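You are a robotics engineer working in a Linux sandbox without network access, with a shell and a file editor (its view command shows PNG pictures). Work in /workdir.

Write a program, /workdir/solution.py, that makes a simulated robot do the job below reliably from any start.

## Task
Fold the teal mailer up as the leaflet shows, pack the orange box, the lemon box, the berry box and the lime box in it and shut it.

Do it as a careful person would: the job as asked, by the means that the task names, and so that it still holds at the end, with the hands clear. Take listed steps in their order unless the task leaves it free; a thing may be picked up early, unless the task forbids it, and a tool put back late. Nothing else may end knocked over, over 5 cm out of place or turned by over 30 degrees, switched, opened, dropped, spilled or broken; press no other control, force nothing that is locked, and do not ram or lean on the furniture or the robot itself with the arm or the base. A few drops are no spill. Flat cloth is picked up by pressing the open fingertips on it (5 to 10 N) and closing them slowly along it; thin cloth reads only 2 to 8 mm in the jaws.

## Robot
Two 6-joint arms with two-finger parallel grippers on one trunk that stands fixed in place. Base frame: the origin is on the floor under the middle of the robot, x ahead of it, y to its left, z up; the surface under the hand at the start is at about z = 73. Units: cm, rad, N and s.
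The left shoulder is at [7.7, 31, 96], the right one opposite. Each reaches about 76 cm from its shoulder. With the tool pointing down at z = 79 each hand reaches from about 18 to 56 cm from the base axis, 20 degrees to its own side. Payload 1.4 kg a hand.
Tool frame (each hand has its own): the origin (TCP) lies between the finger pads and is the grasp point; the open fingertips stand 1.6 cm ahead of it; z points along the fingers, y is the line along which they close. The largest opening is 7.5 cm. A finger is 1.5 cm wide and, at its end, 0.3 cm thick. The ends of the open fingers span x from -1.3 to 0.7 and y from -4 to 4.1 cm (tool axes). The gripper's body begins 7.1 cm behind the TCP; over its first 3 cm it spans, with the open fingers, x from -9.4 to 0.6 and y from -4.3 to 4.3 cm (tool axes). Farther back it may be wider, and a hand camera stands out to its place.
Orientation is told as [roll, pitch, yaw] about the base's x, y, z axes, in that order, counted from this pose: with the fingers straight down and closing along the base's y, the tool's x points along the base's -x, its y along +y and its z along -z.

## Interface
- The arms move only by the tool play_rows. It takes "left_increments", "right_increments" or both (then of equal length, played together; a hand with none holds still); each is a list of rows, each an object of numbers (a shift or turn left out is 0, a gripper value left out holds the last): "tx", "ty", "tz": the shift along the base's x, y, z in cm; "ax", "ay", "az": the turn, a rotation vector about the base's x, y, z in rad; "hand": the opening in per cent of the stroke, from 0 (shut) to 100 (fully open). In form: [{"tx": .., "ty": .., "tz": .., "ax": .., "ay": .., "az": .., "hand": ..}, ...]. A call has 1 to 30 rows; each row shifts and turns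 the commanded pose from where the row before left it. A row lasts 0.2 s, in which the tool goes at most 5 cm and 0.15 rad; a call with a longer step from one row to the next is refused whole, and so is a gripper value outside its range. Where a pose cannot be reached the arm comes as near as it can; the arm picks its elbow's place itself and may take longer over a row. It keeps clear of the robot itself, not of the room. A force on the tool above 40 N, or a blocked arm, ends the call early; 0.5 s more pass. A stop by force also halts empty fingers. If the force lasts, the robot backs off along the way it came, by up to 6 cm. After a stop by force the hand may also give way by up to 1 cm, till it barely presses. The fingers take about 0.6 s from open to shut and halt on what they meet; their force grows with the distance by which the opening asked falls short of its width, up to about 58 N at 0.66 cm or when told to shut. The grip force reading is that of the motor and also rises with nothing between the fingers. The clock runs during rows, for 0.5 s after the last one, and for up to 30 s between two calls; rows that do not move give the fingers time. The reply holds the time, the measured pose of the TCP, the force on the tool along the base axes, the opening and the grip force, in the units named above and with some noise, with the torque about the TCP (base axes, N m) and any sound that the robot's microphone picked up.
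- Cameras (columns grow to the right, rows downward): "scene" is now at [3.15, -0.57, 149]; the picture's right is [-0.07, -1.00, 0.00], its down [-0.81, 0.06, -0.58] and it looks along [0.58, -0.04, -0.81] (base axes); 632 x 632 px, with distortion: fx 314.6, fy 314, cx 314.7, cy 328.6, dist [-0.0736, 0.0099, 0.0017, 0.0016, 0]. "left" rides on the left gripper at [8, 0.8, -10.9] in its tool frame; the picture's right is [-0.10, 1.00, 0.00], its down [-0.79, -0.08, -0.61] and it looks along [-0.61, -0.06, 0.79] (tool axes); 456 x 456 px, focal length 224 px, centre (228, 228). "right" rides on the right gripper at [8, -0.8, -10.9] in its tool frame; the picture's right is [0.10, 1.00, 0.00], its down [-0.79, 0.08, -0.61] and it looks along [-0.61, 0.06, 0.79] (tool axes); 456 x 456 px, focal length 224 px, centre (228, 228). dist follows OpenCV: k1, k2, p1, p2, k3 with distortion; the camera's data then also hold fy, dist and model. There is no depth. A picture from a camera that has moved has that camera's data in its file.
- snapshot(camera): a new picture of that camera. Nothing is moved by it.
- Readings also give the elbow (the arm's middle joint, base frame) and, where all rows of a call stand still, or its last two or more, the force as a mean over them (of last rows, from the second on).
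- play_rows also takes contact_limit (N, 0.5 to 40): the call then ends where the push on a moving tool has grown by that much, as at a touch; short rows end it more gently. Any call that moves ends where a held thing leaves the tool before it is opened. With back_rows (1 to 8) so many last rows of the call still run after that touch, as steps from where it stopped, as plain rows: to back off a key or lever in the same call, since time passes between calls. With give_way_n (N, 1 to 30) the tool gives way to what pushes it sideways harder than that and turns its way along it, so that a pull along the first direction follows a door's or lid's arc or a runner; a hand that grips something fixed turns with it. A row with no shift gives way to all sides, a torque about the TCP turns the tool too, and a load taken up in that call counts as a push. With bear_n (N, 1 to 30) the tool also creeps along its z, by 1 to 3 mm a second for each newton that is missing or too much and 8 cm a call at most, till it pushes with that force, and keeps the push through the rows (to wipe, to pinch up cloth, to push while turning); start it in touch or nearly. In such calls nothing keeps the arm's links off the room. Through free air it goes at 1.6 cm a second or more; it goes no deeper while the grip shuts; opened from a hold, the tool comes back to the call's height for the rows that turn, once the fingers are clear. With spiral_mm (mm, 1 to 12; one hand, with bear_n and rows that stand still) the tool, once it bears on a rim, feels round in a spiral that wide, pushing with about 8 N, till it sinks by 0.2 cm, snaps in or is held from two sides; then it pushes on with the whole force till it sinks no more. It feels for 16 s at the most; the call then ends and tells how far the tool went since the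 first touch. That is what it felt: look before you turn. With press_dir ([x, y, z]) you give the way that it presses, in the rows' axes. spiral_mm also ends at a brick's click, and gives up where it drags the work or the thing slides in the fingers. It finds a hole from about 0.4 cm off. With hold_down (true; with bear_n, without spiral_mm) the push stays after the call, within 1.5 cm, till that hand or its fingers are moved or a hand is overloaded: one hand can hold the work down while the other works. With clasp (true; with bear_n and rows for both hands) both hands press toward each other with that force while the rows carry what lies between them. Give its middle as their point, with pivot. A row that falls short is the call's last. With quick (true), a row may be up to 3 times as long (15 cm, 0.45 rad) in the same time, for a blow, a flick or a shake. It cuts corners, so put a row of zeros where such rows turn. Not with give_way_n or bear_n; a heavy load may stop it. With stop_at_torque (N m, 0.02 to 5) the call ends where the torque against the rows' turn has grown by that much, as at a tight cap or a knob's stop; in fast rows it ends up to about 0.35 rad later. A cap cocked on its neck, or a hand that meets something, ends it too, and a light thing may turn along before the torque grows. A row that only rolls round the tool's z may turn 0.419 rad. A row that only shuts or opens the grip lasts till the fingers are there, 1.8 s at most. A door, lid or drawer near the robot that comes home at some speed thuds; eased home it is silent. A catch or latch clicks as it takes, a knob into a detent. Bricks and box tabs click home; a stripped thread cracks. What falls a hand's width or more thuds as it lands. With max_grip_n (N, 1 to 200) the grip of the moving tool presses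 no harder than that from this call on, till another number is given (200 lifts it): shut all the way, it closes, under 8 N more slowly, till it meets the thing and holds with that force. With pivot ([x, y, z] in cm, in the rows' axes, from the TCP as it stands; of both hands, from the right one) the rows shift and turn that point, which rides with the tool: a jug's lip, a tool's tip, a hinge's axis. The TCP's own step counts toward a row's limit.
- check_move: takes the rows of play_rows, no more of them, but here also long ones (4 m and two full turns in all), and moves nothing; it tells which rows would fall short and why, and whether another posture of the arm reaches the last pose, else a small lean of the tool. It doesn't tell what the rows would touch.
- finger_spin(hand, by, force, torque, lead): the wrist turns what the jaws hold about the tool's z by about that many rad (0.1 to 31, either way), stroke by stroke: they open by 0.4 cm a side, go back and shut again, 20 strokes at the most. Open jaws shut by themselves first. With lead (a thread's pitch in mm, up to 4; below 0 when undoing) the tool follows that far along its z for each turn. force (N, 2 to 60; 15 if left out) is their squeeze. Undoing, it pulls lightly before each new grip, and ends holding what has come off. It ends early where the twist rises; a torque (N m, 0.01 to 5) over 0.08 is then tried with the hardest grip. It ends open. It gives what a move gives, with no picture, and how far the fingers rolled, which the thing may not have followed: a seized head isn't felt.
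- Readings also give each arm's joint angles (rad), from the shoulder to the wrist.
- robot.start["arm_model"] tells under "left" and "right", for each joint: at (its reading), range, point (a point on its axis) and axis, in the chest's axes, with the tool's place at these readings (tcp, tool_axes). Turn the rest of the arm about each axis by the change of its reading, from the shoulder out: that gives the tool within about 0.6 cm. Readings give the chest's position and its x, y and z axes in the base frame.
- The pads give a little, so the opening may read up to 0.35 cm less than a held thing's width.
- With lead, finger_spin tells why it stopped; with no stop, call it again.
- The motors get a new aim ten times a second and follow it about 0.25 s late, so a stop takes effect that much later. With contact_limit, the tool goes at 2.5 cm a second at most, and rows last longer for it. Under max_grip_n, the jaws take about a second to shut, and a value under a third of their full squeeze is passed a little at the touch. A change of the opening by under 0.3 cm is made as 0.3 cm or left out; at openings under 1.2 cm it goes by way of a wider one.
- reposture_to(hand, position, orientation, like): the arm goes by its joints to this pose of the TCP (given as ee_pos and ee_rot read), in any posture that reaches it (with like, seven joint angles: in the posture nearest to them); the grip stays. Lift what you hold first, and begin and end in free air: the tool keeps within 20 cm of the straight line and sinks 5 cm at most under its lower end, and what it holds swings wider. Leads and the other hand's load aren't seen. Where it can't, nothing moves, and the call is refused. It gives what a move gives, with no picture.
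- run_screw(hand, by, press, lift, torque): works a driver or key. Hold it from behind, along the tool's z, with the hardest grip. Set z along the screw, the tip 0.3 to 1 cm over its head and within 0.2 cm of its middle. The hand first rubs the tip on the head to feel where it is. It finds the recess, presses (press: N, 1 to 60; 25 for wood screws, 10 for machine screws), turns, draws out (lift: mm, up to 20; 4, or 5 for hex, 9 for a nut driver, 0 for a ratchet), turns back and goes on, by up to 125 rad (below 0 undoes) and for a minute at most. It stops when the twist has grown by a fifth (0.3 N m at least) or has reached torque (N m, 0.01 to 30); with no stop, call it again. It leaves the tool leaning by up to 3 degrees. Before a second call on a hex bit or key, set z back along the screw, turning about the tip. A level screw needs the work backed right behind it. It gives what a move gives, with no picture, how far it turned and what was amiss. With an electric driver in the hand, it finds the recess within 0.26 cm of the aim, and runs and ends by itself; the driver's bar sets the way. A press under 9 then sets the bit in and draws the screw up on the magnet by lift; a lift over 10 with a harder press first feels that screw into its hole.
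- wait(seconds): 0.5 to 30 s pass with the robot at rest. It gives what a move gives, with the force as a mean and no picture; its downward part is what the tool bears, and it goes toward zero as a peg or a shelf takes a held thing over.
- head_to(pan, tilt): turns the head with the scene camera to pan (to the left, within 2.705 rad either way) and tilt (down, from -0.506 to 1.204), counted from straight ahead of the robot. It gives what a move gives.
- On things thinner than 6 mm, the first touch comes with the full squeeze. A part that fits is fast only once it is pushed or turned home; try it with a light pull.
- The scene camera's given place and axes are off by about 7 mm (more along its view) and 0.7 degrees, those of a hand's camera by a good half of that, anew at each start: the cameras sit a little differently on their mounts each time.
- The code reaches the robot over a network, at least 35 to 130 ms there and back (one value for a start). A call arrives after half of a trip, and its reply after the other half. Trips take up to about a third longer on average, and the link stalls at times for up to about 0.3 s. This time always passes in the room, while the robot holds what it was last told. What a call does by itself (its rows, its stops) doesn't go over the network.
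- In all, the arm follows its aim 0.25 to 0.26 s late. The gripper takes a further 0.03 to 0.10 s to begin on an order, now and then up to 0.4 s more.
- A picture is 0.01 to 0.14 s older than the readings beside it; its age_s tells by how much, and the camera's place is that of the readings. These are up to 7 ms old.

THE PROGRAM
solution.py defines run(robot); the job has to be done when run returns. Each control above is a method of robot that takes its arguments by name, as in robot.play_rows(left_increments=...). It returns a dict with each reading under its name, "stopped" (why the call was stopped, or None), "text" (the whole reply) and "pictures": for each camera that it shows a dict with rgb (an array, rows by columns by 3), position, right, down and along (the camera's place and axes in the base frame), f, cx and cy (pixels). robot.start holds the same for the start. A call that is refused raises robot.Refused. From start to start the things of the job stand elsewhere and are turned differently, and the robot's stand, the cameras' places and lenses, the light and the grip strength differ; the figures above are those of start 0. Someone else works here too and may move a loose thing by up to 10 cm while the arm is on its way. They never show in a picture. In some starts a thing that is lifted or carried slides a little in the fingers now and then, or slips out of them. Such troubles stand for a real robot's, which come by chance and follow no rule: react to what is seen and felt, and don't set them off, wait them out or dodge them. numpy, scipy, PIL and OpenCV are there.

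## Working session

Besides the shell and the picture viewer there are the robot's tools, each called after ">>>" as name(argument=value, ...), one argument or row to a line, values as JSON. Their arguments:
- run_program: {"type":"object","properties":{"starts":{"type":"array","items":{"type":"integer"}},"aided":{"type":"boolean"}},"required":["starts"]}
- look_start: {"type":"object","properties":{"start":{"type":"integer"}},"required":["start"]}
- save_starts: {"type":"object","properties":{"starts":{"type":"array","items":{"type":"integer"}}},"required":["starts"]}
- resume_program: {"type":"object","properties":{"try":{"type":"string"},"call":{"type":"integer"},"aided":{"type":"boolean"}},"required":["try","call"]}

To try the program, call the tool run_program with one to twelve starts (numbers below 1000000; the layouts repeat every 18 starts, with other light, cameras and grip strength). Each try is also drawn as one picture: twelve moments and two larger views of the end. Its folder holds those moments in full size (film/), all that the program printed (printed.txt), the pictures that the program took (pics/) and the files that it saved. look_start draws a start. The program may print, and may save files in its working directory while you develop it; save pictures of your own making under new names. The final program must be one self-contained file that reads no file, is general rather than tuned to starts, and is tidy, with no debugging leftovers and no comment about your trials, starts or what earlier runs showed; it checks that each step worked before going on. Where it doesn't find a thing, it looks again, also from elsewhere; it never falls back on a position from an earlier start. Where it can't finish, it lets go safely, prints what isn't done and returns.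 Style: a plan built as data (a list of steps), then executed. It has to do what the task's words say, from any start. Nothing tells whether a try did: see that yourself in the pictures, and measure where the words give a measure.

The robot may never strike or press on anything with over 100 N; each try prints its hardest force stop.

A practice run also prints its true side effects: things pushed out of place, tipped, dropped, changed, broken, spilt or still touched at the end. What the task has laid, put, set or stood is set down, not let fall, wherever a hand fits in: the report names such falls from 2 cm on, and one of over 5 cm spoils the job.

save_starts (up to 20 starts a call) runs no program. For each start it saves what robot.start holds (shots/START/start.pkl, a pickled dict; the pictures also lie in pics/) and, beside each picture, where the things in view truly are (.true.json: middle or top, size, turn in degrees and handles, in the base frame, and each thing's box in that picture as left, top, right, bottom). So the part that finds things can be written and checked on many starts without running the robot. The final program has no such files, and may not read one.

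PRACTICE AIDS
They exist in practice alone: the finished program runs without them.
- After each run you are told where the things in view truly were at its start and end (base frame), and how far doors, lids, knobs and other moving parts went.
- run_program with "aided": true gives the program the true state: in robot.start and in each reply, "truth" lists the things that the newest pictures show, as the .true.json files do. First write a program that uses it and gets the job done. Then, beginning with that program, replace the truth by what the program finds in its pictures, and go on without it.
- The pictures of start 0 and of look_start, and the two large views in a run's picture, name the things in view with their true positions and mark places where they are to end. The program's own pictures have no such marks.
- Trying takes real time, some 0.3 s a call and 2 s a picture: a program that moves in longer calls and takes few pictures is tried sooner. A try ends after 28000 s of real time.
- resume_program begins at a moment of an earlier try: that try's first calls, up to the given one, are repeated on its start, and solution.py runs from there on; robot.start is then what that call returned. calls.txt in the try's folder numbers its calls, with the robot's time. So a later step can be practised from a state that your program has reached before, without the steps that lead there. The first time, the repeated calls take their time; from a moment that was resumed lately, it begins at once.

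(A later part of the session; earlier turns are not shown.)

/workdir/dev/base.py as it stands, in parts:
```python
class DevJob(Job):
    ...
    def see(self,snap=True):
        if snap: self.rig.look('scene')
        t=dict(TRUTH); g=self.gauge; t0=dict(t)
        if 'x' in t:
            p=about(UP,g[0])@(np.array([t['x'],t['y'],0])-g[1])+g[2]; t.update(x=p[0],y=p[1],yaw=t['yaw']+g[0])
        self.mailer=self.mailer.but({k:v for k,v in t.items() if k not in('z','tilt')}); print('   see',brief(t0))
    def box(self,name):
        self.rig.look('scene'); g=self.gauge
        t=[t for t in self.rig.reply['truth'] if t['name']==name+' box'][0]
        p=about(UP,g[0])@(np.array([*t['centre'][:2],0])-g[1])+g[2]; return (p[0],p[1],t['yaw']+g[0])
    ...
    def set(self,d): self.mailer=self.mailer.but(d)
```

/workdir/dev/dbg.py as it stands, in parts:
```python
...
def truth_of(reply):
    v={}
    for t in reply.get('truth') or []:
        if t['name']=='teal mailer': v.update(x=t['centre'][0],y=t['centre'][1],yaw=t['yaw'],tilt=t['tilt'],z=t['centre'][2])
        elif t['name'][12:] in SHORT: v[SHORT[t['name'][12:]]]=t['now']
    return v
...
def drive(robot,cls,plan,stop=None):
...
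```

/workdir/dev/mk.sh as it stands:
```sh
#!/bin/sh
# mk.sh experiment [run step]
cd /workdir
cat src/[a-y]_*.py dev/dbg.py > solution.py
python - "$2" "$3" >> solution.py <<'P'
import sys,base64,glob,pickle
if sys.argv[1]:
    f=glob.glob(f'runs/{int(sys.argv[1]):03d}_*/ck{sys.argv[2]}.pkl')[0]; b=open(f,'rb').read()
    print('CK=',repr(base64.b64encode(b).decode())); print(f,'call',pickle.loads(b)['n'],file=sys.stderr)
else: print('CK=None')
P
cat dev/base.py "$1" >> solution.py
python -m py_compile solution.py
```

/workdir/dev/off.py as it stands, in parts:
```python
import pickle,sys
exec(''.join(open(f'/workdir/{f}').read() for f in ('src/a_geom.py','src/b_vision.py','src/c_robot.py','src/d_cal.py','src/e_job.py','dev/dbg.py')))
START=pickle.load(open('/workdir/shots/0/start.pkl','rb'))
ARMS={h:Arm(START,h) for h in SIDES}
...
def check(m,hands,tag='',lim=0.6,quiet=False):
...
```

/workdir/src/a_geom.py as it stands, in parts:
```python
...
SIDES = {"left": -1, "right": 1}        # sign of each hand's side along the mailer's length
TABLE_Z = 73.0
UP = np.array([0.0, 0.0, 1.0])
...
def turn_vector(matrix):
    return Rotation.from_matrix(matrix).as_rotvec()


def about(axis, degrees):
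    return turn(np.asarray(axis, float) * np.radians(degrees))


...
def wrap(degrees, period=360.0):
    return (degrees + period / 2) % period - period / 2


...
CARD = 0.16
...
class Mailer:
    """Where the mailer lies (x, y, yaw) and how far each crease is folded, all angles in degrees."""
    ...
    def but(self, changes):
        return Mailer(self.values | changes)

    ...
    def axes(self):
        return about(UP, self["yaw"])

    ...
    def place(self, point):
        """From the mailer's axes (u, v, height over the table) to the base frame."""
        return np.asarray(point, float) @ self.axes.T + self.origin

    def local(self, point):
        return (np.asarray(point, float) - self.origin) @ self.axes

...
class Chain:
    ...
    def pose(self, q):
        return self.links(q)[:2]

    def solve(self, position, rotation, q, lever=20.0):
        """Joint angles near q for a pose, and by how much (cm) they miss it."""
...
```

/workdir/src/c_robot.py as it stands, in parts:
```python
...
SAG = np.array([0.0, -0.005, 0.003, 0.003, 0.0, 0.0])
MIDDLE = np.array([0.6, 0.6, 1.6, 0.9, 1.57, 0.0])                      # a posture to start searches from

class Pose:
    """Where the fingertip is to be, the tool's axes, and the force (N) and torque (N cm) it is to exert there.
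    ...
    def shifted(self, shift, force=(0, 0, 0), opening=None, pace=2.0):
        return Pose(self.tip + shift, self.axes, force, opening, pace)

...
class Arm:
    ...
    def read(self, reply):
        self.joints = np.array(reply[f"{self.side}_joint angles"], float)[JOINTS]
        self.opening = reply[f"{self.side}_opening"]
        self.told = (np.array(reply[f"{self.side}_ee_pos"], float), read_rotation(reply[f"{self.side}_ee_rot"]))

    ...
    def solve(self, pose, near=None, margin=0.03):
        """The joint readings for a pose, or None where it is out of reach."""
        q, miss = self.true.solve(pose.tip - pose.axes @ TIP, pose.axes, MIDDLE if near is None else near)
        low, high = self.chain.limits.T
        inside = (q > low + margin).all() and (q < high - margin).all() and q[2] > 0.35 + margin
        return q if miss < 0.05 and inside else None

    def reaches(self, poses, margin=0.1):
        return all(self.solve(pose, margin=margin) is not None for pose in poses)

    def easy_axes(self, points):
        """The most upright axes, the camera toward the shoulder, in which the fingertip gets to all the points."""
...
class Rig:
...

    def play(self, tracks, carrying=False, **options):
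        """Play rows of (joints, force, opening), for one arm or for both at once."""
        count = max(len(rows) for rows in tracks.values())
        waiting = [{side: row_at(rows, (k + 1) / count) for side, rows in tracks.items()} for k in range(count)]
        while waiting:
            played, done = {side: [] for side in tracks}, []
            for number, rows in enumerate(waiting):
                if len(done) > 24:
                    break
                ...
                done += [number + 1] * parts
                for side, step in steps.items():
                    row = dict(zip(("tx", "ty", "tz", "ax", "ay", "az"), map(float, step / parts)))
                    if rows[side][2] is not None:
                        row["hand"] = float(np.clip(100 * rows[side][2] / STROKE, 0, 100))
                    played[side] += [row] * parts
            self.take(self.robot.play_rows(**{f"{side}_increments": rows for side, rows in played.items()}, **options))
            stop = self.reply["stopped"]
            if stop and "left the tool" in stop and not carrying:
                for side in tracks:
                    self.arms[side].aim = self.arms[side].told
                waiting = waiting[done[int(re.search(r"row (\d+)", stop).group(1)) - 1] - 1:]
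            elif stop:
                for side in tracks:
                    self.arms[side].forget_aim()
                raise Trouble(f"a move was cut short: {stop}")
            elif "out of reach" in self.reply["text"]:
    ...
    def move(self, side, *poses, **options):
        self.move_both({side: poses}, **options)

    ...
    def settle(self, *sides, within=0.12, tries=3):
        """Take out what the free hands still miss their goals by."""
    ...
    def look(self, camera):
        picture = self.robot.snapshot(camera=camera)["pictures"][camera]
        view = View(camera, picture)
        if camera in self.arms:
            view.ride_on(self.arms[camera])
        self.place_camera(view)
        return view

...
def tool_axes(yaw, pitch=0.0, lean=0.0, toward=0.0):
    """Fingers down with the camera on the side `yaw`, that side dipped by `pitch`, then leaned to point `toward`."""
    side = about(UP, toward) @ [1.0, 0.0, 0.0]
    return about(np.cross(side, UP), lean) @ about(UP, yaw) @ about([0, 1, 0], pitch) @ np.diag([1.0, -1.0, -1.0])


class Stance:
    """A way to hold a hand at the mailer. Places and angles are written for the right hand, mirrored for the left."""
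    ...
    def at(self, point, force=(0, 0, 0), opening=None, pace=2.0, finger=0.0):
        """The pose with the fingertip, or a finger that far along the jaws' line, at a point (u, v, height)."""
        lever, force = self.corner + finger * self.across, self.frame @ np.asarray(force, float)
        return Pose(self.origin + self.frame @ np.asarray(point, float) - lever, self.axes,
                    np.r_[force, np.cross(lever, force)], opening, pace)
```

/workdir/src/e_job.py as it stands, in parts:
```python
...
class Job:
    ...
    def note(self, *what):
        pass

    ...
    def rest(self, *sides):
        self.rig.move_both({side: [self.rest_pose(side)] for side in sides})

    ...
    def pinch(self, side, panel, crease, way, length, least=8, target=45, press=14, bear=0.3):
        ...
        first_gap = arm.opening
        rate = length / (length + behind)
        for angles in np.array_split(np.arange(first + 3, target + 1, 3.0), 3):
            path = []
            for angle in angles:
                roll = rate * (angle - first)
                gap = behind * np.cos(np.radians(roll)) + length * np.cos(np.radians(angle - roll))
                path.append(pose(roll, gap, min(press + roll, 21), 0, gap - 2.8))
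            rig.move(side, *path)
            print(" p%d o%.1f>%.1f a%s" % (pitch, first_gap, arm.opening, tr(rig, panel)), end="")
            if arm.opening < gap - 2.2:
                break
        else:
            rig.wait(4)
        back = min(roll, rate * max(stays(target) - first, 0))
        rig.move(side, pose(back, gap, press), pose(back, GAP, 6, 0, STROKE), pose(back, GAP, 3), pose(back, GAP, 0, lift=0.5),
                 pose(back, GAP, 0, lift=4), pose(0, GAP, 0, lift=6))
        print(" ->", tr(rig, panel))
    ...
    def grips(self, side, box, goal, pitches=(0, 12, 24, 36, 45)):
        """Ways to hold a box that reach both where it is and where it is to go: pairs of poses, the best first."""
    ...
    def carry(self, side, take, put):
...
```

>>> resume_program(
  try="058_start5",
  call=297,
  aided=true,
)

```text
start 5: the program ran to its end; ended at 648 s after 60 calls; force stops 1, the hardest at 40 N; side effects: none; picture: runs/059_start5/film.png
truly, at the start (base frame, cm): teal mailer middle [37.2, 0.6, 73.1], turned -57.0 degrees; orange box middle [46.4, 32.7, 73.9], turned 145.0 degrees; teal mailer inside top [37.6, 0.8, 73.2], turned -57.0 degrees; lemon box middle [54.5, -17.8, 73.9], turned -93.0 degrees; berry box middle [61.9, 18.7, 73.9], turned -51.0 degrees; lime box middle [52.3, -29.8, 73.9], turned 125.0 degrees; teal mailer left outer wall middle [31.4, 9.7, 73.1], turned to -0.0 degrees (shut 90.0, open 0.0); teal mailer left wall top middle [29.9, 12.0, 73.1], turned to -0.0 degrees (shut 90.0, open 0.0); teal mailer left inner wall middle [28.5, 14.3, 73.1], turned to -0.0 degrees (shut 90.0, open 0.0); teal mailer left back ear middle [37.9, 13.1, 73.1], turned to 0.0 degrees (shut 90.0, open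 0.0); teal mailer left front ear middle [25.7, 5.3, 73.1], turned to -0.0 degrees (shut 90.0, open 0.0); teal mailer back wall middle [43.5, 4.6, 73.1], turned to -0.0 degrees (shut 90.0, open 0.0); teal mailer front wall middle [31.0, -3.3, 73.1], turned to 0.0 degrees (shut 90.0, open 0.0); teal mailer left lid wing middle [44.7, 16.4, 73.1], turned to 0.0 degrees (shut 90.0, open 0.0); flask cup middle [47.5, -60.0, 89.6], turned -90.0 degrees; teal mailer lid middle [49.6, 8.5, 73.1], turned to -0.0 degrees (shut 90.0, open 0.0)
truly, at the end (base frame, cm): teal mailer middle [37.6, 0.8, 73.1], turned -84.0 degrees; orange box middle [46.4, 32.7, 73.9], turned 145.0 degrees; teal mailer inside top [38.0, 0.8, 73.2], turned -84.0 degrees; lemon box middle [41.5, -29.3, 73.9], turned -180.0 degrees; berry box middle [61.9, 18.7, 73.9], turned -51.0 degrees; lime box middle [52.3, -29.8, 73.9], turned 125.0 degrees; teal mailer left lid wing middle [41.8, 10.6, 83.0], turned to -0.3 degrees (shut 90.0, open 0.0); teal mailer left inner wall middle [35.8, 16.9, 73.2], turned to 1.0 degrees (shut 90.0, open 0.0); teal mailer left wall top middle [36.1, 14.2, 73.1], turned to 1.3 degrees (shut 90.0, open 0.0); teal mailer left back ear middle [39.6, 9.4, 75.5], turned to 82.2 degrees (shut 90.0, open 0.0); teal mailer left outer wall middle [36.4, 11.5, 73.1], turned to -0.0 degrees (shut 90.0, open 0.0); teal mailer left front ear middle [33.9, 8.7, 75.5], turned to 83.6 degrees (shut 90.0, open 0.0); teal mailer lid middle [42.8, 1.3, 82.9], turned to -0.5 degrees (shut 90.0, open 0.0); teal mailer back wall middle [42.5, 1.3, 75.6], turned to 88.6 degrees (shut 90.0, open 0.0); teal mailer front wall middle [32.7, 0.2, 75.6], turned to 88.9 degrees (shut 90.0, open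 0.0); teal mailer tuck flap middle [43.0, 1.3, 89.8], turned to 0.3 degrees (shut 90.0, open 0.0)
truly, parts that move: teal mailer left outer wall turns from 90 (shut) to 0 (open) degrees: -0 at the start, -0.1 to 0.2 on the way, -0 at the end; teal mailer left wall top turns from 90 (shut) to 0 (open) degrees: -0 at the start, -0.5 to 3.1 on the way, 1.3 at the end; teal mailer left inner wall turns from 90 (shut) to 0 (open) degrees: -0 at the start, -0 to 3.2 on the way, 1 at the end; teal mailer left back ear turns from 90 (shut) to 0 (open) degrees: 0 at the start, 0 to 82.3 on the way, 82.2 at the end; teal mailer left front ear turns from 90 (shut) to 0 (open) degrees: -0 at the start, -0 to 83.8 on the way, 83.6 at the end; teal mailer back wall turns from 90 (shut) to 0 (open) degrees: -0 at the start, -0 to 88.6 on the way, 88.6 at the end; teal mailer front wall turns from 90 (shut) to 0 (open) degrees: 0 at the start, 0 to 88.9 on the way, 88.9 at the end; teal mailer left lid wing turns from 90 (shut) to 0 (open) degrees: 0 at the start, -0.3 to 0.1 on the way, -0.3 at the end
[46 c297] withdraw left [47 c299] see    see x=38.1 y=0 yaw=-84 lfe=83.7 front=88.8 lbe=82.3 back=88.1 rr=92.2 rw=-2.7 ro=89.4 ri=87
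[48 c300] ramp left left inner
a pose was out of reach
   see x=38.1 y=0 yaw=-84 lfe=83.7 front=88.8 lbe=82.3 back=88.1 rr=92.2 rw=-2.7 ro=89.4 ri=87
 p32 o5.8>4.4 a0.7 -> 0.7
   see x=38 y=0.1 yaw=-84 lfe=83.7 front=88.9 lbe=82.3 back=88.3 rr=92.2 rw=-2.7 ro=89.4 ri=87
a pose was out of reach
   see x=37.6 y=0.6 yaw=-83 lfe=83.6 front=88.9 lbe=82.2 back=88.5 rr=92.2 rw=-2.7 ro=89.4 ri=87
   dbg 326 left 6 [[0.1, 0.4, -1.7], [0.1, 0.4, -1.7], [-0.5, 0.5, -0.3], [-0.5, 0.2, -2.6]] [35.71, 17.0, 74.97] [-1.6, 0.3, 3.1] 7.49 0.1 other [-0.1, -0.2, -0.2] stopped in row 6 (left hand): the force on the tool passed its limit a
a move was cut short: stopped in row 6 (left hand): the force on the tool passed its limit at 40 N (the readings are from after the stop); the commanded pose is now the measured one
   see x=37.6 y=0.6 yaw=-83 lfe=83.6 front=88.9 lbe=82.2 back=88.5 rr=92.2 rw=-2.7 ro=89.4 ri=87
a pose was out of reach
   see x=37.5 y=0.6 yaw=-83 lfe=83.6 front=88.9 lbe=82.2 back=88.5 rr=92.2 rw=-2.7 ro=89.4 ri=87
a pose was out of reach
   see x=37.5 y=0.7 yaw=-83 lfe=83.6 front=88.9 lbe=82.2 back=88.5 rr=92.2 rw=-2.7 ro=89.4 ri=87
a pose was out of reach
   see x=37.6 y=0.7 yaw=-84 lfe=83.6 front=88.9 lbe=82.2 back=88.5 rr=92.2 rw=-2.7 ro=89.4 ri=87
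a pose was out of reach
   see x=37.6 y=0.8 yaw=-84 lfe=83.6 front=88.9 lbe=82.2 back=88.6 rr=92.2 rw=-2.7 ro=89.4 ri=87
TROUBLE the edge of the left inner panel did not come up None
```

```bash
cd /workdir && cat > /tmp/x.py <<'P'
def probe(self,side,pose):
    arm=self.rig.arms[side]; q=arm.solve(pose,margin=0)
    if q is None: return 'x'
    aim=arm.chain.pose(q); step=np.r_[aim[0]-arm.aim[0],turn_vector(aim[1]@arm.aim[1].T)]
    r=self.rig.robot.check_move(**{side+'_increments':[dict(zip(("tx","ty","tz","ax","ay","az"),map(float,step)))]})
    t=r['text']
    if not hasattr(self,'seen'): self.seen=set()
    k=re.sub(r'[-\d.]+','',t)[:120]
    if k not in self.seen: self.seen.add(k); print('TEXT',t[:300])
    return 'B' if 'body' in t else ('s' if 'short' in t else '.')
def mapit(self):
    for y in (6,17):
      for pitch in (20,30,40):
        for lean in (0,25):
            print(y,pitch,lean,' '.join(''.join(probe(self,'left',Pose([x,y,z],tool_axes(180,pitch,lean,-90))) for x in (28,31,34,37,40,43)) for z in (78,73,68,63)))
DevJob.mapit=mapit
PLAN=[()]*48+[('mapit',)]
def run(robot): drive(robot,DevJob,PLAN)
P
sh dev/mk.sh /tmp/x.py 59 48
```

```text
runs/059_start5/ck48.pkl call 300
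```

>>> resume_program(
  try="059_start5",
  call=300,
  aided=true,
)

```text
start 5: the program ran to its end; ended at 596 s after 283 calls; force stops 0; side effects: none; picture: runs/060_start5/film.png
truly, at the start (base frame, cm): teal mailer middle [37.2, 0.6, 73.1], turned -57.0 degrees; orange box middle [46.4, 32.7, 73.9], turned 145.0 degrees; teal mailer inside top [37.6, 0.8, 73.2], turned -57.0 degrees; lemon box middle [54.5, -17.8, 73.9], turned -93.0 degrees; berry box middle [61.9, 18.7, 73.9], turned -51.0 degrees; lime box middle [52.3, -29.8, 73.9], turned 125.0 degrees; teal mailer left outer wall middle [31.4, 9.7, 73.1], turned to -0.0 degrees (shut 90.0, open 0.0); teal mailer left wall top middle [29.9, 12.0, 73.1], turned to -0.0 degrees (shut 90.0, open 0.0); teal mailer left inner wall middle [28.5, 14.3, 73.1], turned to -0.0 degrees (shut 90.0, open 0.0); teal mailer left back ear middle [37.9, 13.1, 73.1], turned to 0.0 degrees (shut 90.0, open 0.0); teal mailer left front ear middle [25.7, 5.3, 73.1], turned to -0.0 degrees (shut 90.0, open 0.0); teal mailer back wall middle [43.5, 4.6, 73.1], turned to -0.0 degrees (shut 90.0, open 0.0); teal mailer front wall middle [31.0, -3.3, 73.1], turned to 0.0 degrees (shut 90.0, open 0.0); teal mailer left lid wing middle [44.7, 16.4, 73.1], turned to 0.0 degrees (shut 90.0, open 0.0); flask cup middle [47.5, -60.0, 89.6], turned -90.0 degrees; teal mailer lid middle [49.6, 8.5, 73.1], turned to -0.0 degrees (shut 90.0, open 0.0)
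truly, at the end (base frame, cm): teal mailer middle [38.1, 0.0, 73.1], turned -84.0 degrees; orange box middle [46.4, 32.7, 73.9], turned 145.0 degrees; teal mailer inside top [38.5, 0.1, 73.2], turned -84.0 degrees; lemon box middle [41.5, -29.3, 73.9], turned -180.0 degrees; berry box middle [61.9, 18.7, 73.9], turned -51.0 degrees; lime box middle [52.3, -29.8, 73.9], turned 125.0 degrees; teal mailer left inner wall middle [36.3, 16.1, 73.1], turned to 0.4 degrees (shut 90.0, open 0.0); teal mailer left lid wing middle [42.2, 9.8, 83.0], turned to 0.1 degrees (shut 90.0, open 0.0); teal mailer left wall top middle [36.6, 13.5, 73.1], turned to -0.5 degrees (shut 90.0, open 0.0); teal mailer right wall top middle [39.0, -8.0, 78.1], turned to 92.2 degrees (shut 90.0, open 0.0); teal mailer left front ear middle [34.4, 7.9, 75.5], turned to 83.7 degrees (shut 90.0, open 0.0); teal mailer right lid wing middle [44.4, -8.6, 83.0], turned to -2.7 degrees (shut 90.0, open 0.0); teal mailer left outer wall middle [36.9, 10.7, 73.1], turned to 0.1 degrees (shut 90.0, open 0.0); teal mailer right outer wall middle [39.0, -8.2, 75.6], turned to 89.4 degrees (shut 90.0, open 0.0); teal mailer right inner wall middle [38.9, -7.7, 75.7], turned to 87.0 degrees (shut 90.0, open 0.0); teal mailer left back ear middle [40.1, 8.6, 75.5], turned to 82.3 degrees (shut 90.0, open 0.0)
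truly, parts that move: teal mailer left outer wall turns from 90 (shut) to 0 (open) degrees: -0 at the start, -0 to 0.1 on the way, 0.1 at the end; teal mailer left wall top turns from 90 (shut) to 0 (open) degrees: -0 at the start, -0.5 to -0 on the way, -0.5 at the end; teal mailer left inner wall turns from 90 (shut) to 0 (open) degrees: -0 at the start, -0 to 0.4 on the way, 0.4 at the end; teal mailer left back ear turns from 90 (shut) to 0 (open) degrees: 0 at the start, 0 to 82.3 on the way, 82.3 at the end; teal mailer left front ear turns from 90 (shut) to 0 (open) degrees: -0 at the start, -0 to 83.7 on the way, 83.7 at the end; teal mailer back wall turns from 90 (shut) to 0 (open) degrees: -0 at the start, -0 to 88.1 on the way, 88.1 at the end; teal mailer front wall turns from 90 (shut) to 0 (open) degrees: 0 at the start, 0 to 88.8 on the way, 88.8 at the end; teal mailer left lid wing turns from 90 (shut) to 0 (open) degrees: 0 at the start, 0 to 0.1 on the way, 0.1 at the end
[48 c300] mapit
TEXT every row is in reach
TEXT left hand would fall short: row 1 (row 1: the arm would meet the robot's body; short by 4.7 cm and 0.227 rad; no clear posture reaches the last pose from here; it does with the tool turned by [0.0, 0.262, 0.017] rad about the base axes)
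TEXT left hand would fall short: row 1 (row 1: the arm would meet the robot's body; short by 13.9 cm and 0.524 rad; another posture of the arm reaches the last pose)
6 20 0 ...... B..... B..... B.....
6 20 25 B..... B..... B..... B.....
6 30 0 BB.... BB.... BB.... BB....
6 30 25 BB.... BB.... BB.... BB....
6 40 0 BB.... BB.... BB.... BB....
6 40 25 BB.... BB.... BB.... BB....
17 20 0 ...... BB.... BB.... BB....
17 20 25 B..... BB.... BB.... B.....
17 30 0 BB.... BB.... BB.... BB....
17 30 25 BB.... BB.... BB.... BB....
17 40 0 BBB... BBB... BBB... BB....
17 40 25 xBB... xBB... xB.... xx....
[49 call 583] end
```

```bash
cd /workdir && cat >> dev/x5.py <<'P'
def tow(self,side,x):
    rig=self.rig; goal=self.mailer.but({'x':x,'y':0,'yaw':-90})
    a,b=(Stance(m,side,-90,30).at([8.05,-1,2.6]) for m in (self.mailer,goal))
    rig.move(side,a.shifted(-7*a.axes[:,2],opening=3.5,pace=None),a); rig.settle(side)
    rig.move(side,*[a.shifted(0,opening=0)]*6,b.shifted(0,pace=.7),max_grip_n=15); rig.settle(side)
    rig.move(side,*[b.shifted(0,opening=3)]*3,b.shifted(-7*b.axes[:,2])); self.rest(side); self.see()
DevJob.tow=tow
P
cat dev/x5.py > /tmp/x.py; cat >> /tmp/x.py <<'P'
PLAN=[()]*48+[('tow','right',41.5),('ramp','left','left inner',(13.5,-.3),0,5.08,32,39),('rest','left'),('see',),('hold','right',(3.3,0),(-90,34,16,180),0,14),('roll','left'),('squeeze','left'),('press','left'),('withdraw','right'),('see',)]
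def run(robot): drive(robot,DevJob,PLAN)
P
sh dev/mk.sh /tmp/x.py 59 48
```

```text
runs/059_start5/ck48.pkl call 300
```

>>> resume_program(
  try="059_start5",
  call=300,
  aided=true,
)

```text
start 5: the program ran to its end; ended at 690 s after 63 calls; force stops 0; side effects: none; picture: runs/061_start5/film.png
truly, at the start (base frame, cm): teal mailer middle [37.2, 0.6, 73.1], turned -57.0 degrees; orange box middle [46.4, 32.7, 73.9], turned 145.0 degrees; teal mailer inside top [37.6, 0.8, 73.2], turned -57.0 degrees; lemon box middle [54.5, -17.8, 73.9], turned -93.0 degrees; berry box middle [61.9, 18.7, 73.9], turned -51.0 degrees; lime box middle [52.3, -29.8, 73.9], turned 125.0 degrees; teal mailer left outer wall middle [31.4, 9.7, 73.1], turned to -0.0 degrees (shut 90.0, open 0.0); teal mailer left wall top middle [29.9, 12.0, 73.1], turned to -0.0 degrees (shut 90.0, open 0.0); teal mailer left inner wall middle [28.5, 14.3, 73.1], turned to -0.0 degrees (shut 90.0, open 0.0); teal mailer left back ear middle [37.9, 13.1, 73.1], turned to 0.0 degrees (shut 90.0, open 0.0); teal mailer left front ear middle [25.7, 5.3, 73.1], turned to -0.0 degrees (shut 90.0, open 0.0); teal mailer back wall middle [43.5, 4.6, 73.1], turned to -0.0 degrees (shut 90.0, open 0.0); teal mailer front wall middle [31.0, -3.3, 73.1], turned to 0.0 degrees (shut 90.0, open 0.0); teal mailer left lid wing middle [44.7, 16.4, 73.1], turned to 0.0 degrees (shut 90.0, open 0.0); flask cup middle [47.5, -60.0, 89.6], turned -90.0 degrees; teal mailer lid middle [49.6, 8.5, 73.1], turned to -0.0 degrees (shut 90.0, open 0.0)
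truly, at the end (base frame, cm): teal mailer middle [41.2, -0.5, 73.1], turned -89.0 degrees; orange box middle [46.4, 32.7, 73.9], turned 145.0 degrees; teal mailer inside top [41.6, -0.5, 73.2], turned -89.0 degrees; lemon box middle [41.5, -29.3, 73.9], turned -180.0 degrees; berry box middle [61.9, 18.7, 73.9], turned -51.0 degrees; lime box middle [52.3, -29.8, 73.9], turned 125.0 degrees; teal mailer right wall top middle [41.4, -8.6, 78.1], turned to 90.7 degrees (shut 90.0, open 0.0); teal mailer right lid wing middle [46.5, -9.6, 83.0], turned to -2.6 degrees (shut 90.0, open 0.0); teal mailer left wall top middle [41.0, 7.6, 78.1], turned to 90.3 degrees (shut 90.0, open 0.0); teal mailer right outer wall middle [41.4, -8.8, 75.6], turned to 89.4 degrees (shut 90.0, open 0.0); teal mailer right inner wall middle [41.4, -8.3, 75.7], turned to 88.5 degrees (shut 90.0, open 0.0); teal mailer left lid wing middle [46.0, 8.9, 83.0], turned to 0.1 degrees (shut 90.0, open 0.0); teal mailer left outer wall middle [41.0, 7.8, 75.6], turned to 89.4 degrees (shut 90.0, open 0.0); teal mailer left inner wall middle [41.0, 7.3, 75.7], turned to 88.9 degrees (shut 90.0, open 0.0); teal mailer front wall middle [36.3, -0.6, 75.6], turned to 90.1 degrees (shut 90.0, open 0.0); teal mailer tuck flap middle [46.2, -0.4, 89.9], turned to 0.3 degrees (shut 90.0, open 0.0)
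truly, parts that move: teal mailer left outer wall turns from 90 (shut) to 0 (open) degrees: -0 at the start, -0.7 to 90.5 on the way, 89.4 at the end; teal mailer left wall top turns from 90 (shut) to 0 (open) degrees: -0 at the start, -3.4 to 103 on the way, 90.3 at the end; teal mailer left inner wall turns from 90 (shut) to 0 (open) degrees: -0 at the start, -0 to 107.7 on the way, 88.9 at the end; teal mailer left back ear turns from 90 (shut) to 0 (open) degrees: 0 at the start, 0 to 90 on the way, 89.4 at the end; teal mailer left front ear turns from 90 (shut) to 0 (open) degrees: -0 at the start, -0 to 96.4 on the way, 89.4 at the end; teal mailer back wall turns from 90 (shut) to 0 (open) degrees: -0 at the start, -0 to 89.3 on the way, 89.3 at the end; teal mailer front wall turns from 90 (shut) to 0 (open) degrees: 0 at the start, 0 to 91.5 on the way, 90.1 at the end; teal mailer left lid wing turns from 90 (shut) to 0 (open) degrees: 0 at the start, 0 to 0.1 on the way, 0.1 at the end
[48 c300] tow right 41.5
   see x=40.7 y=0.5 yaw=-89 rr=90.8 ri=88.3 ro=89.4 rw=-2.7 front=88.8 back=88.1 lfe=83.7 lbe=82.3
[49 c308] ramp left left inner
 p32 o7.0>6.8 a10 p32 o7.0>6.5 a16.7   dbg 317 left 4 [[0.3, -0.4, 0.0], [0.3, -0.4, 0.0], [0.3, -0.4, -0.0], [0.3, -0.5, -0.0]] [39.96, 16.11, 76.02] [0.7, -1.3, 0.7] 4.52 0.0 other [0.6, -0.1, -0.6] stopped in row 4 (left hand): the held thing left the tool; the comman
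   dbg 318 left 2 [[-2.8, 0.2, -2.6], [-2.8, 0.2, -2.6]] [39.53, 15.89, 75.83] [0.4, 0.1, 2.2] 3.92 0.0 other [1.4, 0.2, -0.1] stopped in row 1 (left hand): the held thing left the tool; the comman
 p32 o7.0>3.8 a4.1 -> 7
   see x=40.8 y=-0.6 yaw=-89 rr=90.8 ri=88.3 ro=89.4 rw=-2.7 front=90.9 back=88.3 lfe=84 lbe=82.2 li=7
 p32 o6.8>6.7 a17.3 p32 o6.8>6.5 a25.4 p32 o6.8>5.8 a29.8 -> 13.3
   see x=40.8 y=-0.7 yaw=-89 rr=90.8 ri=88.4 ro=89.4 rw=-2.7 front=91.4 back=88.4 lfe=84.1 lbe=82.2 li=13.3
[50 c333] rest left [51 c334] see    see x=40.8 y=-0.7 yaw=-89 rr=90.8 ri=88.4 ro=89.4 rw=-2.6 front=91.4 back=88.4 lfe=84.1 lbe=82.2 li=13.3
[52 c335] hold right (3.3, 0) [53 c336] roll left
   92/95  L(-6.5 -0.3 5.0|0.0 0.3 0.2 o4.2 g0 F-1 -2 0) 90.5 49.5 38.8 90 90 90.1 88.5
   90/125  L(-6.8 -0.2 3.8|-0.1 0.3 0.2 o3.3 g0 F-1 -1 2) 87.8 81.4 39 89.3 89.3 90.1 88.5
   90/150  L(-7.1 -0.1 2.4|0.0 0.4 0.2 o2.5 g1 F-2 -2 1) 89.7 101.6 44.5 89.5 89.4 90.1 88.5
   90/162  L(-7.7 -0.0 2.2|-0.2 0.5 0.4 o1.7 g1 F1 1 2) 90.4 103 56.9 89.9 89.9 90.1 88.5
[54 c347] squeeze left
   squeezed 22 -3  L(-8.0 0.1 2.3|0.0 0.1 0.2 o0.6 g16 F1 -1 -1) 89.9 72.5 107.7 89.5 89.5 90.1 88.5
   squeezed 6 9  L(-8.2 -0.0 2.2|-0.2 -0.0 0.0 o0.6 g6 F2 1 6) 89.6 77.6 102.8 89.4 89.4 90.1 88.5
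   open  L(-8.2 0.1 2.3|-0.2 0.1 0.2 o2.5 g0 F1 1 -1) 89.5 80.7 98.4 89.4 89.4 90.1 88.5
[55 c352] press left
   SOUND heard click
   pressed  L(-7.7 -0.2 4.8|0.0 -0.2 -0.5 o0.0 g38 F-1 -2 10) 89.5 90.2 88.9 89.4 89.4 90.1 nan
[56 c360] withdraw right [57 c362] see    see x=41.2 y=-0.5 yaw=-89 rr=90.7 ri=88.5 ro=89.4 rw=-2.6 front=90.1 back=89.3 lfe=89.4 lbe=89.4 li=88.9 lr=90.3 lo=89.4
[58 call 363] end
```

```bash
cd /workdir && python - <<'P'
s=open('src/c_robot.py').read()
s=s.replace('carrying=False','holding=False').replace('not carrying','not holding')
s=s.replace('''        return q if miss < 0.05 and inside else None
''','''        return q if miss < 0.05 and inside else None

    def clear_of_body(self, pose):
        """Whether the wrist and the camera keep their distance from the robot's chest."""
        return min((pose.tip + pose.axes @ point)[0] - least for point, least in BODY_LIMITS) > 0
''')
s=s.replace('''        return all(self.solve(pose, margin=margin) is not None for pose in poses)''','''        return all(self.clear_of_body(pose) and self.solve(pose, margin=margin) is not None for pose in poses)''')
s=s.replace('''MIDDLE = ''','''BODY_LIMITS = (([0.0, 0.0, -21.6], 23.0), ([10.0, 0.0, -12.5], 18.5))   # wrist and camera: least x
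MIDDLE = ''',1)
open('src/c_robot.py','w').write(s)
s=open('src/e_job.py').read()
s=s.replace("rig.move(side, *path)\n","rig.move(side, *path, holding=True)\n")
open('src/e_job.py','w').write(s)
P
cat > dev/x7.py <<'P'
def grip_pose(place, half_turn, pitch, lean=0):
    x, y, yaw = place
    axes = tool_axes(yaw + half_turn, pitch, lean, yaw + half_turn + 90)
    corner = np.array([x, y, TABLE_Z + 0.5]) + about(UP, yaw + half_turn)[:, 0] * 0.6
    return Pose(corner - 0.55 * min(pitch / 10, 1) * axes[:, 0], axes)
def stow(self,name,u,push=None):
    rig=self.rig
    for attempt in range(2):
        b=self.box(name); side='left' if b[1]>0 else 'right'; arm=rig.arms[side]; m=self.mailer
        goal=(*m.place([u,.35,0])[:2],m['yaw']-90); put=grip_pose(goal,0,37).shifted(CARD*UP)
        takes=[t for t in (grip_pose(b,h,37) for h in (0,180)) if arm.reaches([t,t.shifted(7*UP)])]
        if takes: break
        self.carry(side,*self.grips(side,b,(44,-24*SIDES[side],180))[0]); self.rest(side)
    take=takes[0]
    rig.move(side, take.shifted(7 * UP, opening=5.6, pace=None), take.shifted(2.5 * UP)); rig.settle(side)
    rig.move(side, take.shifted(0, pace=1.0), *[take.shifted(0, opening=0)] * 6, max_grip_n=15)
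    rig.move(side, take.shifted(8 * UP), put.shifted(7*UP+m.axes@[0,-1.2,0], pace=None), holding=True); rig.look(side)
    rig.move(side, put.shifted(5*UP-.4*m.axes[:,1]), put.shifted(2.3*UP), holding=True); rig.settle(side); self.note('over')
    rig.move(side, put.shifted(0,-UP,pace=.5)); self.note('down')
    rig.move(side, *[put.shifted(0,opening=3.8)]*3, put.shifted(3*UP))
    if push is not None:
        s=np.sign(push); pusher=lambda x,z,**k: put.shifted(m.axes@[x-u,.3,z],**k)
        rig.move(side, pusher(u-s*2.6,2.5,opening=0), pusher(u-s*2.6,2.5), pusher(u-s*2.6,0.1,pace=1), pusher(push-s*2.0,0.1,pace=.6)); rig.settle(side); self.note('pushed')
        rig.move(side, pusher(push-s*2.6,.3), pusher(push-s*2.6,3))
    g=arm.goal; rig.move(side,g.shifted(4*UP-2*m.axes[:,1])); rig.look(side); self.rest(side); self.see(); self.boxes()
def boxes(self):
    t=truth_of(self.rig.reply); m=Mailer({k:TRUTH[k] for k in('x','y','yaw')})
    print('   ',[(b['name'][:4],*np.round(m.local(b['centre']),1).tolist(),round(wrap(b['yaw']-m['yaw']-90,180))) for b in self.rig.reply['truth'] if b['name'].endswith(' box') and abs(m.local(b['centre'])[0])<9])
DevJob.stow=stow; DevJob.boxes=boxes
P
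cat > /tmp/t.py <<'P'
exec(open('/workdir/dev/k.py').read())
class DevJob: pass
exec(open('/workdir/dev/x7.py').read())
m=m.but({'x':41.2,'front':90,'back':89,'right wing':0,**{f'{s} {w}':90 for s in SIDES for w in('front ear','back ear','outer','rim','inner')}})
for side in SIDES:
  for u,op,dv in ((-3.1,3.8,0),(2.1,3.8,0),(-3.6,0,.3)):
    for dz,dy in ((0,0),(2.3,0),(5,-.4),(7,-1.2)):
        put=grip_pose((*m.place([u,.35,0])[:2],m['yaw']-90),0,37).shifted(m.axes@[0,dy+dv,CARD+dz])
        o=check(m,{side:(put,op)},lim=.7,quiet=True)[1]
        print(side,u,dz,ARMS[side].reaches([put]),o)
P
python /tmp/t.py
```

```text
left -3.1 0 True []
left -3.1 2.3 True []
left -3.1 5 True []
left -3.1 7 True []
left 2.1 0 True []
left 2.1 2.3 True []
left 2.1 5 True []
left 2.1 7 True []
left -3.6 0 True []
left -3.6 2.3 True []
left -3.6 5 True []
left -3.6 7 True []
right -3.1 0 True []
right -3.1 2.3 True []
right -3.1 5 True []
right -3.1 7 True []
right 2.1 0 True []
right 2.1 2.3 True []
right 2.1 5 True []
right 2.1 7 True []
right -3.6 0 True []
right -3.6 2.3 True []
right -3.6 5 True []
right -3.6 7 True []
```

```bash
cd /workdir && cat dev/x7.py > /tmp/x.py; cat >> /tmp/x.py <<'P'
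PLAN=[()]*58+[('stow','orange',-3.1,-5.6),('stow','lemon',3.1,5.6),('stow','berry',-1.7,-2.25),('stow','lime',1.7)]
def run(robot): drive(robot,DevJob,PLAN)
P
sed -i 's/pusher(u-s\*2.6,2.5,opening=0), pusher(u-s\*2.6,2.5), pusher(u-s\*2.6,0.1,pace=1)/pusher(u,2.5,opening=0), pusher(u-s*2.6,2.5), pusher(u-s*2.6,2.5), pusher(u-s*2.6,0.1,pace=1)/' /tmp/x.py dev/x7.py
sh dev/mk.sh /tmp/x.py 61 58
```

```text
runs/061_start5/ck58.pkl call 363
```

>>> resume_program(
  try="061_start5",
  call=363,
  aided=true,
)

```text
start 5: the program ran to its end; ended at 794 s after 71 calls; force stops 0; side effects: sampler flap is still touched; sampler lime is still touched; picture: runs/062_start5/film.png
truly, at the start (base frame, cm): teal mailer middle [37.2, 0.6, 73.1], turned -57.0 degrees; orange box middle [46.4, 32.7, 73.9], turned 145.0 degrees; teal mailer inside top [37.6, 0.8, 73.2], turned -57.0 degrees; lemon box middle [54.5, -17.8, 73.9], turned -93.0 degrees; berry box middle [61.9, 18.7, 73.9], turned -51.0 degrees; lime box middle [52.3, -29.8, 73.9], turned 125.0 degrees; teal mailer left outer wall middle [31.4, 9.7, 73.1], turned to -0.0 degrees (shut 90.0, open 0.0); teal mailer left wall top middle [29.9, 12.0, 73.1], turned to -0.0 degrees (shut 90.0, open 0.0); teal mailer left inner wall middle [28.5, 14.3, 73.1], turned to -0.0 degrees (shut 90.0, open 0.0); teal mailer left back ear middle [37.9, 13.1, 73.1], turned to 0.0 degrees (shut 90.0, open 0.0); teal mailer left front ear middle [25.7, 5.3, 73.1], turned to -0.0 degrees (shut 90.0, open 0.0); teal mailer back wall middle [43.5, 4.6, 73.1], turned to -0.0 degrees (shut 90.0, open 0.0); teal mailer front wall middle [31.0, -3.3, 73.1], turned to 0.0 degrees (shut 90.0, open 0.0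); teal mailer left lid wing middle [44.7, 16.4, 73.1], turned to 0.0 degrees (shut 90.0, open 0.0); flask cup middle [47.5, -60.0, 89.6], turned -90.0 degrees; teal mailer lid middle [49.6, 8.5, 73.1], turned to -0.0 degrees (shut 90.0, open 0.0)
truly, at the end (base frame, cm): teal mailer middle [25.2, -7.8, 73.9], turned -90.0 degrees; orange box middle [40.7, 9.4, 73.9], turned 179.0 degrees; lemon box middle [39.5, -16.5, 73.9], turned 179.0 degrees; berry box middle [40.0, 2.3, 73.9], turned -10.0 degrees; lime box middle [31.6, -10.9, 81.8], turned 177.0 degrees; teal mailer back wall middle [28.0, -7.8, 78.6], turned to 90.5 degrees (shut 90.0, open 0.0); teal mailer lid middle [22.3, -7.8, 82.8], turned to 31.8 degrees (shut 90.0, open 0.0); teal mailer right lid wing middle [22.2, -17.1, 82.9], turned to -2.5 degrees (shut 90.0, open 0.0); teal mailer left wall top middle [22.5, 0.3, 78.1], turned to 96.6 degrees (shut 90.0, open 0.0); teal mailer left inner wall middle [23.8, 0.0, 76.0], turned to 82.6 degrees (shut 90.0, open 0.0); teal mailer front wall middle [19.7, -7.8, 73.4], turned to 90.1 degrees (shut 90.0, open 0.0); teal mailer left lid wing middle [22.1, 1.5, 82.9], turned to -0.5 degrees (shut 90.0, open 0.0); teal mailer tuck flap middle [16.0, -7.8, 85.7], turned to 1.7 degrees (shut 90.0, open 0.0); teal mailer left outer wall middle [23.8, 0.5, 76.0], turned to 89.5 degrees (shut 90.0, open 0.0); teal mailer left front ear middle [21.5, 0.3, 74.4], turned to 89.4 degrees (shut 90.0, open 0.0); cracked liner middle [49.5, -44.0, 81.7], turned 90.0 degrees
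truly, parts that move: teal mailer left outer wall turns from 90 (shut) to 0 (open) degrees: -0 at the start, -0.7 to 90.5 on the way, 89.5 at the end; teal mailer left wall top turns from 90 (shut) to 0 (open) degrees: -0 at the start, -3.4 to 103 on the way, 96.6 at the end; teal mailer left inner wall turns from 90 (shut) to 0 (open) degrees: -0 at the start, -0 to 107.7 on the way, 82.6 at the end; teal mailer left back ear turns from 90 (shut) to 0 (open) degrees: 0 at the start, 0 to 90 on the way, 89.4 at the end; teal mailer left front ear turns from 90 (shut) to 0 (open) degrees: -0 at the start, -0 to 96.4 on the way, 89.4 at the end; teal mailer back wall turns from 90 (shut) to 0 (open) degrees: -0 at the start, -0 to 90.5 on the way, 90.5 at the end; teal mailer front wall turns from 90 (shut) to 0 (open) degrees: 0 at the start, 0 to 91.5 on the way, 90.1 at the end; teal mailer left lid wing turns from 90 (shut) to 0 (open) degrees: 0 at the start, -7.3 to 0.2 on the way, -0.5 at the end
[58 c363] stow orange -3.1
   over  L(-3.2 0.2 3.3|-0.1 -0.0 -0.0 o3.1 g11 F-1 -1 0) x=38.6 y=-10 yaw=-93 lr=90.3 lo=89.4 li=88.9 lfe=89.4 back=89.3 front=90.1 rr=90.7
   down  L(-3.3 -0.2 0.6|-0.2 -0.4 -0.4 o3.1 g12 F-1 -0 2) x=38.9 y=-9.8 yaw=-96 lo=89.4 li=88.9 lfe=89.4 lr=90.3 front=90.1 back=89.3 rr=90.7 rw=-2.6
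   pushed  L(-3.6 0.4 1.0|0.0 -0.1 -0.0 o0.0 g39 F-2 -1 1) x=39.3 y=-10.8 yaw=-98 lo=89.4 li=88.9 lfe=89.4 lr=90.2 front=90.1 back=89.4 rr=90.7 rw=-2.6
   see x=39.3 y=-10.8 yaw=-98 rr=90.7 rw=-2.6 lr=90.2 lfe=89.4 ro=89.4 ri=88.5 lo=89.4 li=88.9 lbe=89.4 back=89.4 front=90.1
    []
[59 c384] stow lemon 3.1
   over  R(3.1 0.3 3.3|-0.0 0.1 0.0 o3.1 g11 F0 -1 1) x=38.2 y=-1.7 yaw=-94 rr=90.7 ro=89.4 ri=88.5 rfe=89.4 back=89.4 front=90.1 li=88.9
   down  R(3.3 -0.1 0.8|0.2 -0.3 -0.2 o3.1 g10 F0 0 1) x=38.2 y=-1.7 yaw=-94 ro=89.4 ri=88.5 rr=90.7 rfe=89.4 back=89.4 front=90.1 li=88.9
   pushed  R(3.6 0.6 1.1|-0.0 0.1 0.0 o0.0 g2 F-2 1 -1) x=38.7 y=-0.5 yaw=-91 ro=89.4 ri=88.7 rr=90.4 rfe=89.4 front=90.1 back=89.5 li=88.9
   see x=38.7 y=-0.5 yaw=-91 rr=90.4 lr=90.2 lfe=89.4 ro=89.4 ri=88.7 lo=89.4 li=88.9 lbe=89.4 back=89.5 front=90.1 rfe=89.4
    []
[60 c404] stow berry -1.7
   over  L(-1.7 0.2 3.6|0.0 0.0 0.3 o3.1 g9 F-2 -1 5) x=28.8 y=-7 yaw=-69 back=90.2 lid=3.5 lr=90.2 li=88.9 lo=89.4 rbe=89.4 ri=88.7
   down  L(-1.8 0.2 0.9|-0.1 -0.0 -0.0 o3.1 g9 F-2 -1 8) x=29.4 y=-6.5 yaw=-74 tilt=46 back=90.2 lr=96.7 lw=-7.3 li=82.4 lid=72.9 lo=89.5 front=90.1 rbe=89.4 rr=90.6
   pushed  L(0.0 0.8 1.4|0.3 0.3 0.3 o0.0 g7 F0 0 4) x=30.7 y=-8.9 yaw=-93 tilt=2 lo=89.5 li=82.6 lr=96.6 back=90.4 lid=43.1 rw=-2.5 front=90.1 rr=90.6 rbe=89.4
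   see x=30.2 y=-8.5 yaw=-90 rr=90.5 rw=-2.5 lr=96.6 lfe=89.4 ro=89.5 ri=88.6 lo=89.5 li=82.6 lbe=89.4 lid=38 back=90.5 front=90.1 rfe=89.4 rbe=89.4
    [('lemo', 8.0, 9.3, 0.9, -1)]
[61 c427] stow lime 1.7
TROUBLE a pose was out of reach out of reach, approached as far as the arm can: row 13 (row 13: the arm would meet the robot's body; short by 1.5 cm and 0.052 rad)
```

```bash
cd /workdir && sed -i 's/rig.move(side, take.shifted(8 \* UP), put.shifted(7\*UP+m.axes@\[0,-1.2,0\], pace=None), holding=True)/rig.move(side, take.shifted(8 * UP), put.shifted(m.axes@[24*SIDES[side]-u,-1.5,7.5], pace=None), put.shifted(m.axes@[0,-1.5,7],pace=3), holding=True)/' dev/x7.py && cat dev/x7.py > /tmp/x.py; cat >> /tmp/x.py <<'P'
PLAN=[()]*58+[('stow','orange',-3.1,-5.6),('stow','lemon',3.1,5.6),('stow','berry',-1.7,-2.25),('stow','lime',1.7)]
def run(robot): drive(robot,DevJob,PLAN)
P
sed -i "s/self.note('over')/self.note('over','x','y','yaw')/; s/self.note('down')/self.note('down','x','y','yaw')/; s/self.note('pushed')/self.note('pushed','x','y','yaw')/; s/rig.look(side); self.rest(side); self.see(); self.boxes()/rig.look(side); self.boxes(); self.rest(side); self.see()/" /tmp/x.py dev/x7.py
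sh dev/mk.sh /tmp/x.py 61 58
```

```text
runs/061_start5/ck58.pkl call 363
```

>>> resume_program(
  try="061_start5",
  call=363,
  aided=true,
)

```text
start 5: the program ran to its end; ended at 810 s after 82 calls; force stops 0; side effects: none; picture: runs/063_start5/film.png
truly, at the start (base frame, cm): teal mailer middle [37.2, 0.6, 73.1], turned -57.0 degrees; orange box middle [46.4, 32.7, 73.9], turned 145.0 degrees; teal mailer inside top [37.6, 0.8, 73.2], turned -57.0 degrees; lemon box middle [54.5, -17.8, 73.9], turned -93.0 degrees; berry box middle [61.9, 18.7, 73.9], turned -51.0 degrees; lime box middle [52.3, -29.8, 73.9], turned 125.0 degrees; teal mailer left outer wall middle [31.4, 9.7, 73.1], turned to -0.0 degrees (shut 90.0, open 0.0); teal mailer left wall top middle [29.9, 12.0, 73.1], turned to -0.0 degrees (shut 90.0, open 0.0); teal mailer left inner wall middle [28.5, 14.3, 73.1], turned to -0.0 degrees (shut 90.0, open 0.0); teal mailer left back ear middle [37.9, 13.1, 73.1], turned to 0.0 degrees (shut 90.0, open 0.0); teal mailer left front ear middle [25.7, 5.3, 73.1], turned to -0.0 degrees (shut 90.0, open 0.0); teal mailer back wall middle [43.5, 4.6, 73.1], turned to -0.0 degrees (shut 90.0, open 0.0); teal mailer front wall middle [31.0, -3.3, 73.1], turned to 0.0 degrees (shut 90.0, open 0.0); teal mailer left lid wing middle [44.7, 16.4, 73.1], turned to 0.0 degrees (shut 90.0, open 0.0); flask cup middle [47.5, -60.0, 89.6], turned -90.0 degrees; teal mailer lid middle [49.6, 8.5, 73.1], turned to -0.0 degrees (shut 90.0, open 0.0)
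truly, at the end (base frame, cm): teal mailer middle [42.2, -0.3, 73.1], turned -89.0 degrees; orange box middle [42.3, 5.2, 74.1], turned 176.0 degrees; teal mailer inside top [42.6, -0.3, 73.2], turned -89.0 degrees; lemon box middle [42.7, -6.3, 74.1], turned -177.0 degrees; berry box middle [42.4, 1.5, 74.8], turned -17.0 degrees; lime box middle [42.1, -2.5, 74.1], turned 179.0 degrees; teal mailer right wall top middle [42.4, -8.4, 78.1], turned to 90.4 degrees (shut 90.0, open 0.0); teal mailer right lid wing middle [47.5, -9.5, 83.0], turned to -2.6 degrees (shut 90.0, open 0.0); teal mailer right outer wall middle [42.4, -8.6, 75.6], turned to 89.4 degrees (shut 90.0, open 0.0); teal mailer left wall top middle [42.0, 7.7, 78.1], turned to 90.3 degrees (shut 90.0, open 0.0); teal mailer right inner wall middle [42.4, -8.1, 75.7], turned to 88.7 degrees (shut 90.0, open 0.0); teal mailer left lid wing middle [47.0, 9.1, 83.0], turned to 0.1 degrees (shut 90.0, open 0.0); teal mailer left outer wall middle [42.0, 8.0, 75.6], turned to 89.4 degrees (shut 90.0, open 0.0); teal mailer left inner wall middle [42.0, 7.5, 75.7], turned to 88.9 degrees (shut 90.0, open 0.0); teal mailer front wall middle [37.3, -0.4, 75.6], turned to 89.5 degrees (shut 90.0, open 0.0); teal mailer tuck flap middle [47.2, -0.2, 89.9], turned to 0.2 degrees (shut 90.0, open 0.0)
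truly, parts that move: teal mailer left outer wall turns from 90 (shut) to 0 (open) degrees: -0 at the start, -0 to 89.4 on the way, 89.4 at the end; teal mailer left wall top turns from 90 (shut) to 0 (open) degrees: -0 at the start, -0 to 90.3 on the way, 90.3 at the end; teal mailer left inner wall turns from 90 (shut) to 0 (open) degrees: -0 at the start, -0 to 88.9 on the way, 88.9 at the end; teal mailer left back ear turns from 90 (shut) to 0 (open) degrees: 0 at the start, 0 to 0 on the way, 0 at the end; teal mailer left front ear turns from 90 (shut) to 0 (open) degrees: -0 at the start, -0 to -0 on the way, -0 at the end; teal mailer back wall turns from 90 (shut) to 0 (open) degrees: -0 at the start, -0 to 89.4 on the way, 89.3 at the end; teal mailer front wall turns from 90 (shut) to 0 (open) degrees: 0 at the start, 0 to 90.1 on the way, 89.5 at the end; teal mailer left lid wing turns from 90 (shut) to 0 (open) degrees: 0 at the start, 0 to 0.1 on the way, 0.1 at the end
[58 c363] stow orange -3.1
   over  L(-3.1 0.3 3.3|0.0 0.1 0.0 o3.1 g11 F1 1 0) 41.2 -0.5 -89
   down  L(-3.4 0.1 0.8|-0.3 -0.1 -0.2 o3.1 g12 F-0 -1 1) 41.3 -0.6 -89
   pushed  L(-3.7 0.5 1.1|-0.1 0.0 0.0 o0.0 g1 F1 0 -1) 41.3 -0.2 -89
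    [('oran', -5.3, 0.1, 1.1, -7)]
   see x=41.3 y=-0.2 yaw=-89 rr=90.7 rw=-2.6 lr=90.3 ro=89.4 ri=88.5 lo=89.4 li=88.9 front=90.1 back=89.3
[59 c381] stow lemon 3.1
   over  R(3.1 0.3 3.4|-0.0 0.1 0.1 o3.1 g11 F-0 2 -1) 41.6 -0.3 -87
   down  R(3.4 -0.1 1.0|0.3 -0.3 -0.0 o3.1 g10 F2 -2 2) 41.6 -0.3 -87
   pushed  R(3.6 0.6 1.2|0.0 0.2 0.1 o0.0 g1 F-0 -1 -0) 41.6 -0.3 -87
    [('oran', -5.3, 0.2, 1.1, -7), ('lemo', 5.5, 0.3, 1.1, 7)]
   see x=41.6 y=-0.3 yaw=-87 rr=90.7 rw=-2.6 lr=90.3 ro=89.4 ri=88.5 lo=89.4 li=88.9 front=90.1 back=89.4
[60 c404] stow berry -1.7
   over  L(-1.9 0.1 3.2|-0.2 -0.1 -0.1 o3.1 g12 F1 2 -3) 41.6 -0.3 -87
   down  L(-1.3 0.6 1.8|0.4 0.4 0.8 o3.1 g13 F-1 -0 3) 42 -0.1 -89
   pushed  L(0.4 1.0 1.9|0.7 0.5 0.8 o0.0 g2 F0 -1 8) 42 -0.1 -89
    [('oran', -5.4, 0.3, 1.1, -6), ('lemo', 5.6, 0.4, 1.1, 7), ('berr', -1.5, 0.0, 1.8, -23)]
   see x=41.8 y=0.2 yaw=-90 rr=90.7 rw=-2.6 lr=90.3 ro=89.4 ri=88.5 lo=89.4 li=88.9 front=90.1 back=89.4
[61 c427] stow lime 1.7
   over  R(1.6 0.4 3.7|-0.1 0.2 0.4 o3.1 g13 F2 -3 7) 42.4 0.2 -88
   down  R(2.0 -0.3 0.7|0.3 -0.5 -0.3 o3.1 g13 F1 0 6) 42.5 0.2 -88
    [('oran', -5.5, 0.2, 1.1, -5), ('lemo', 6.0, 0.4, 1.1, 2), ('berr', -1.8, 0.2, 1.8, -18), ('lime', 2.2, -0.1, 1.1, -2)]
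   see x=42.2 y=-0.3 yaw=-89 rr=90.4 rw=-2.6 lr=90.3 ro=89.4 ri=88.7 lo=89.4 li=88.9 front=89.5 back=89.3
[62 call 445] end
```

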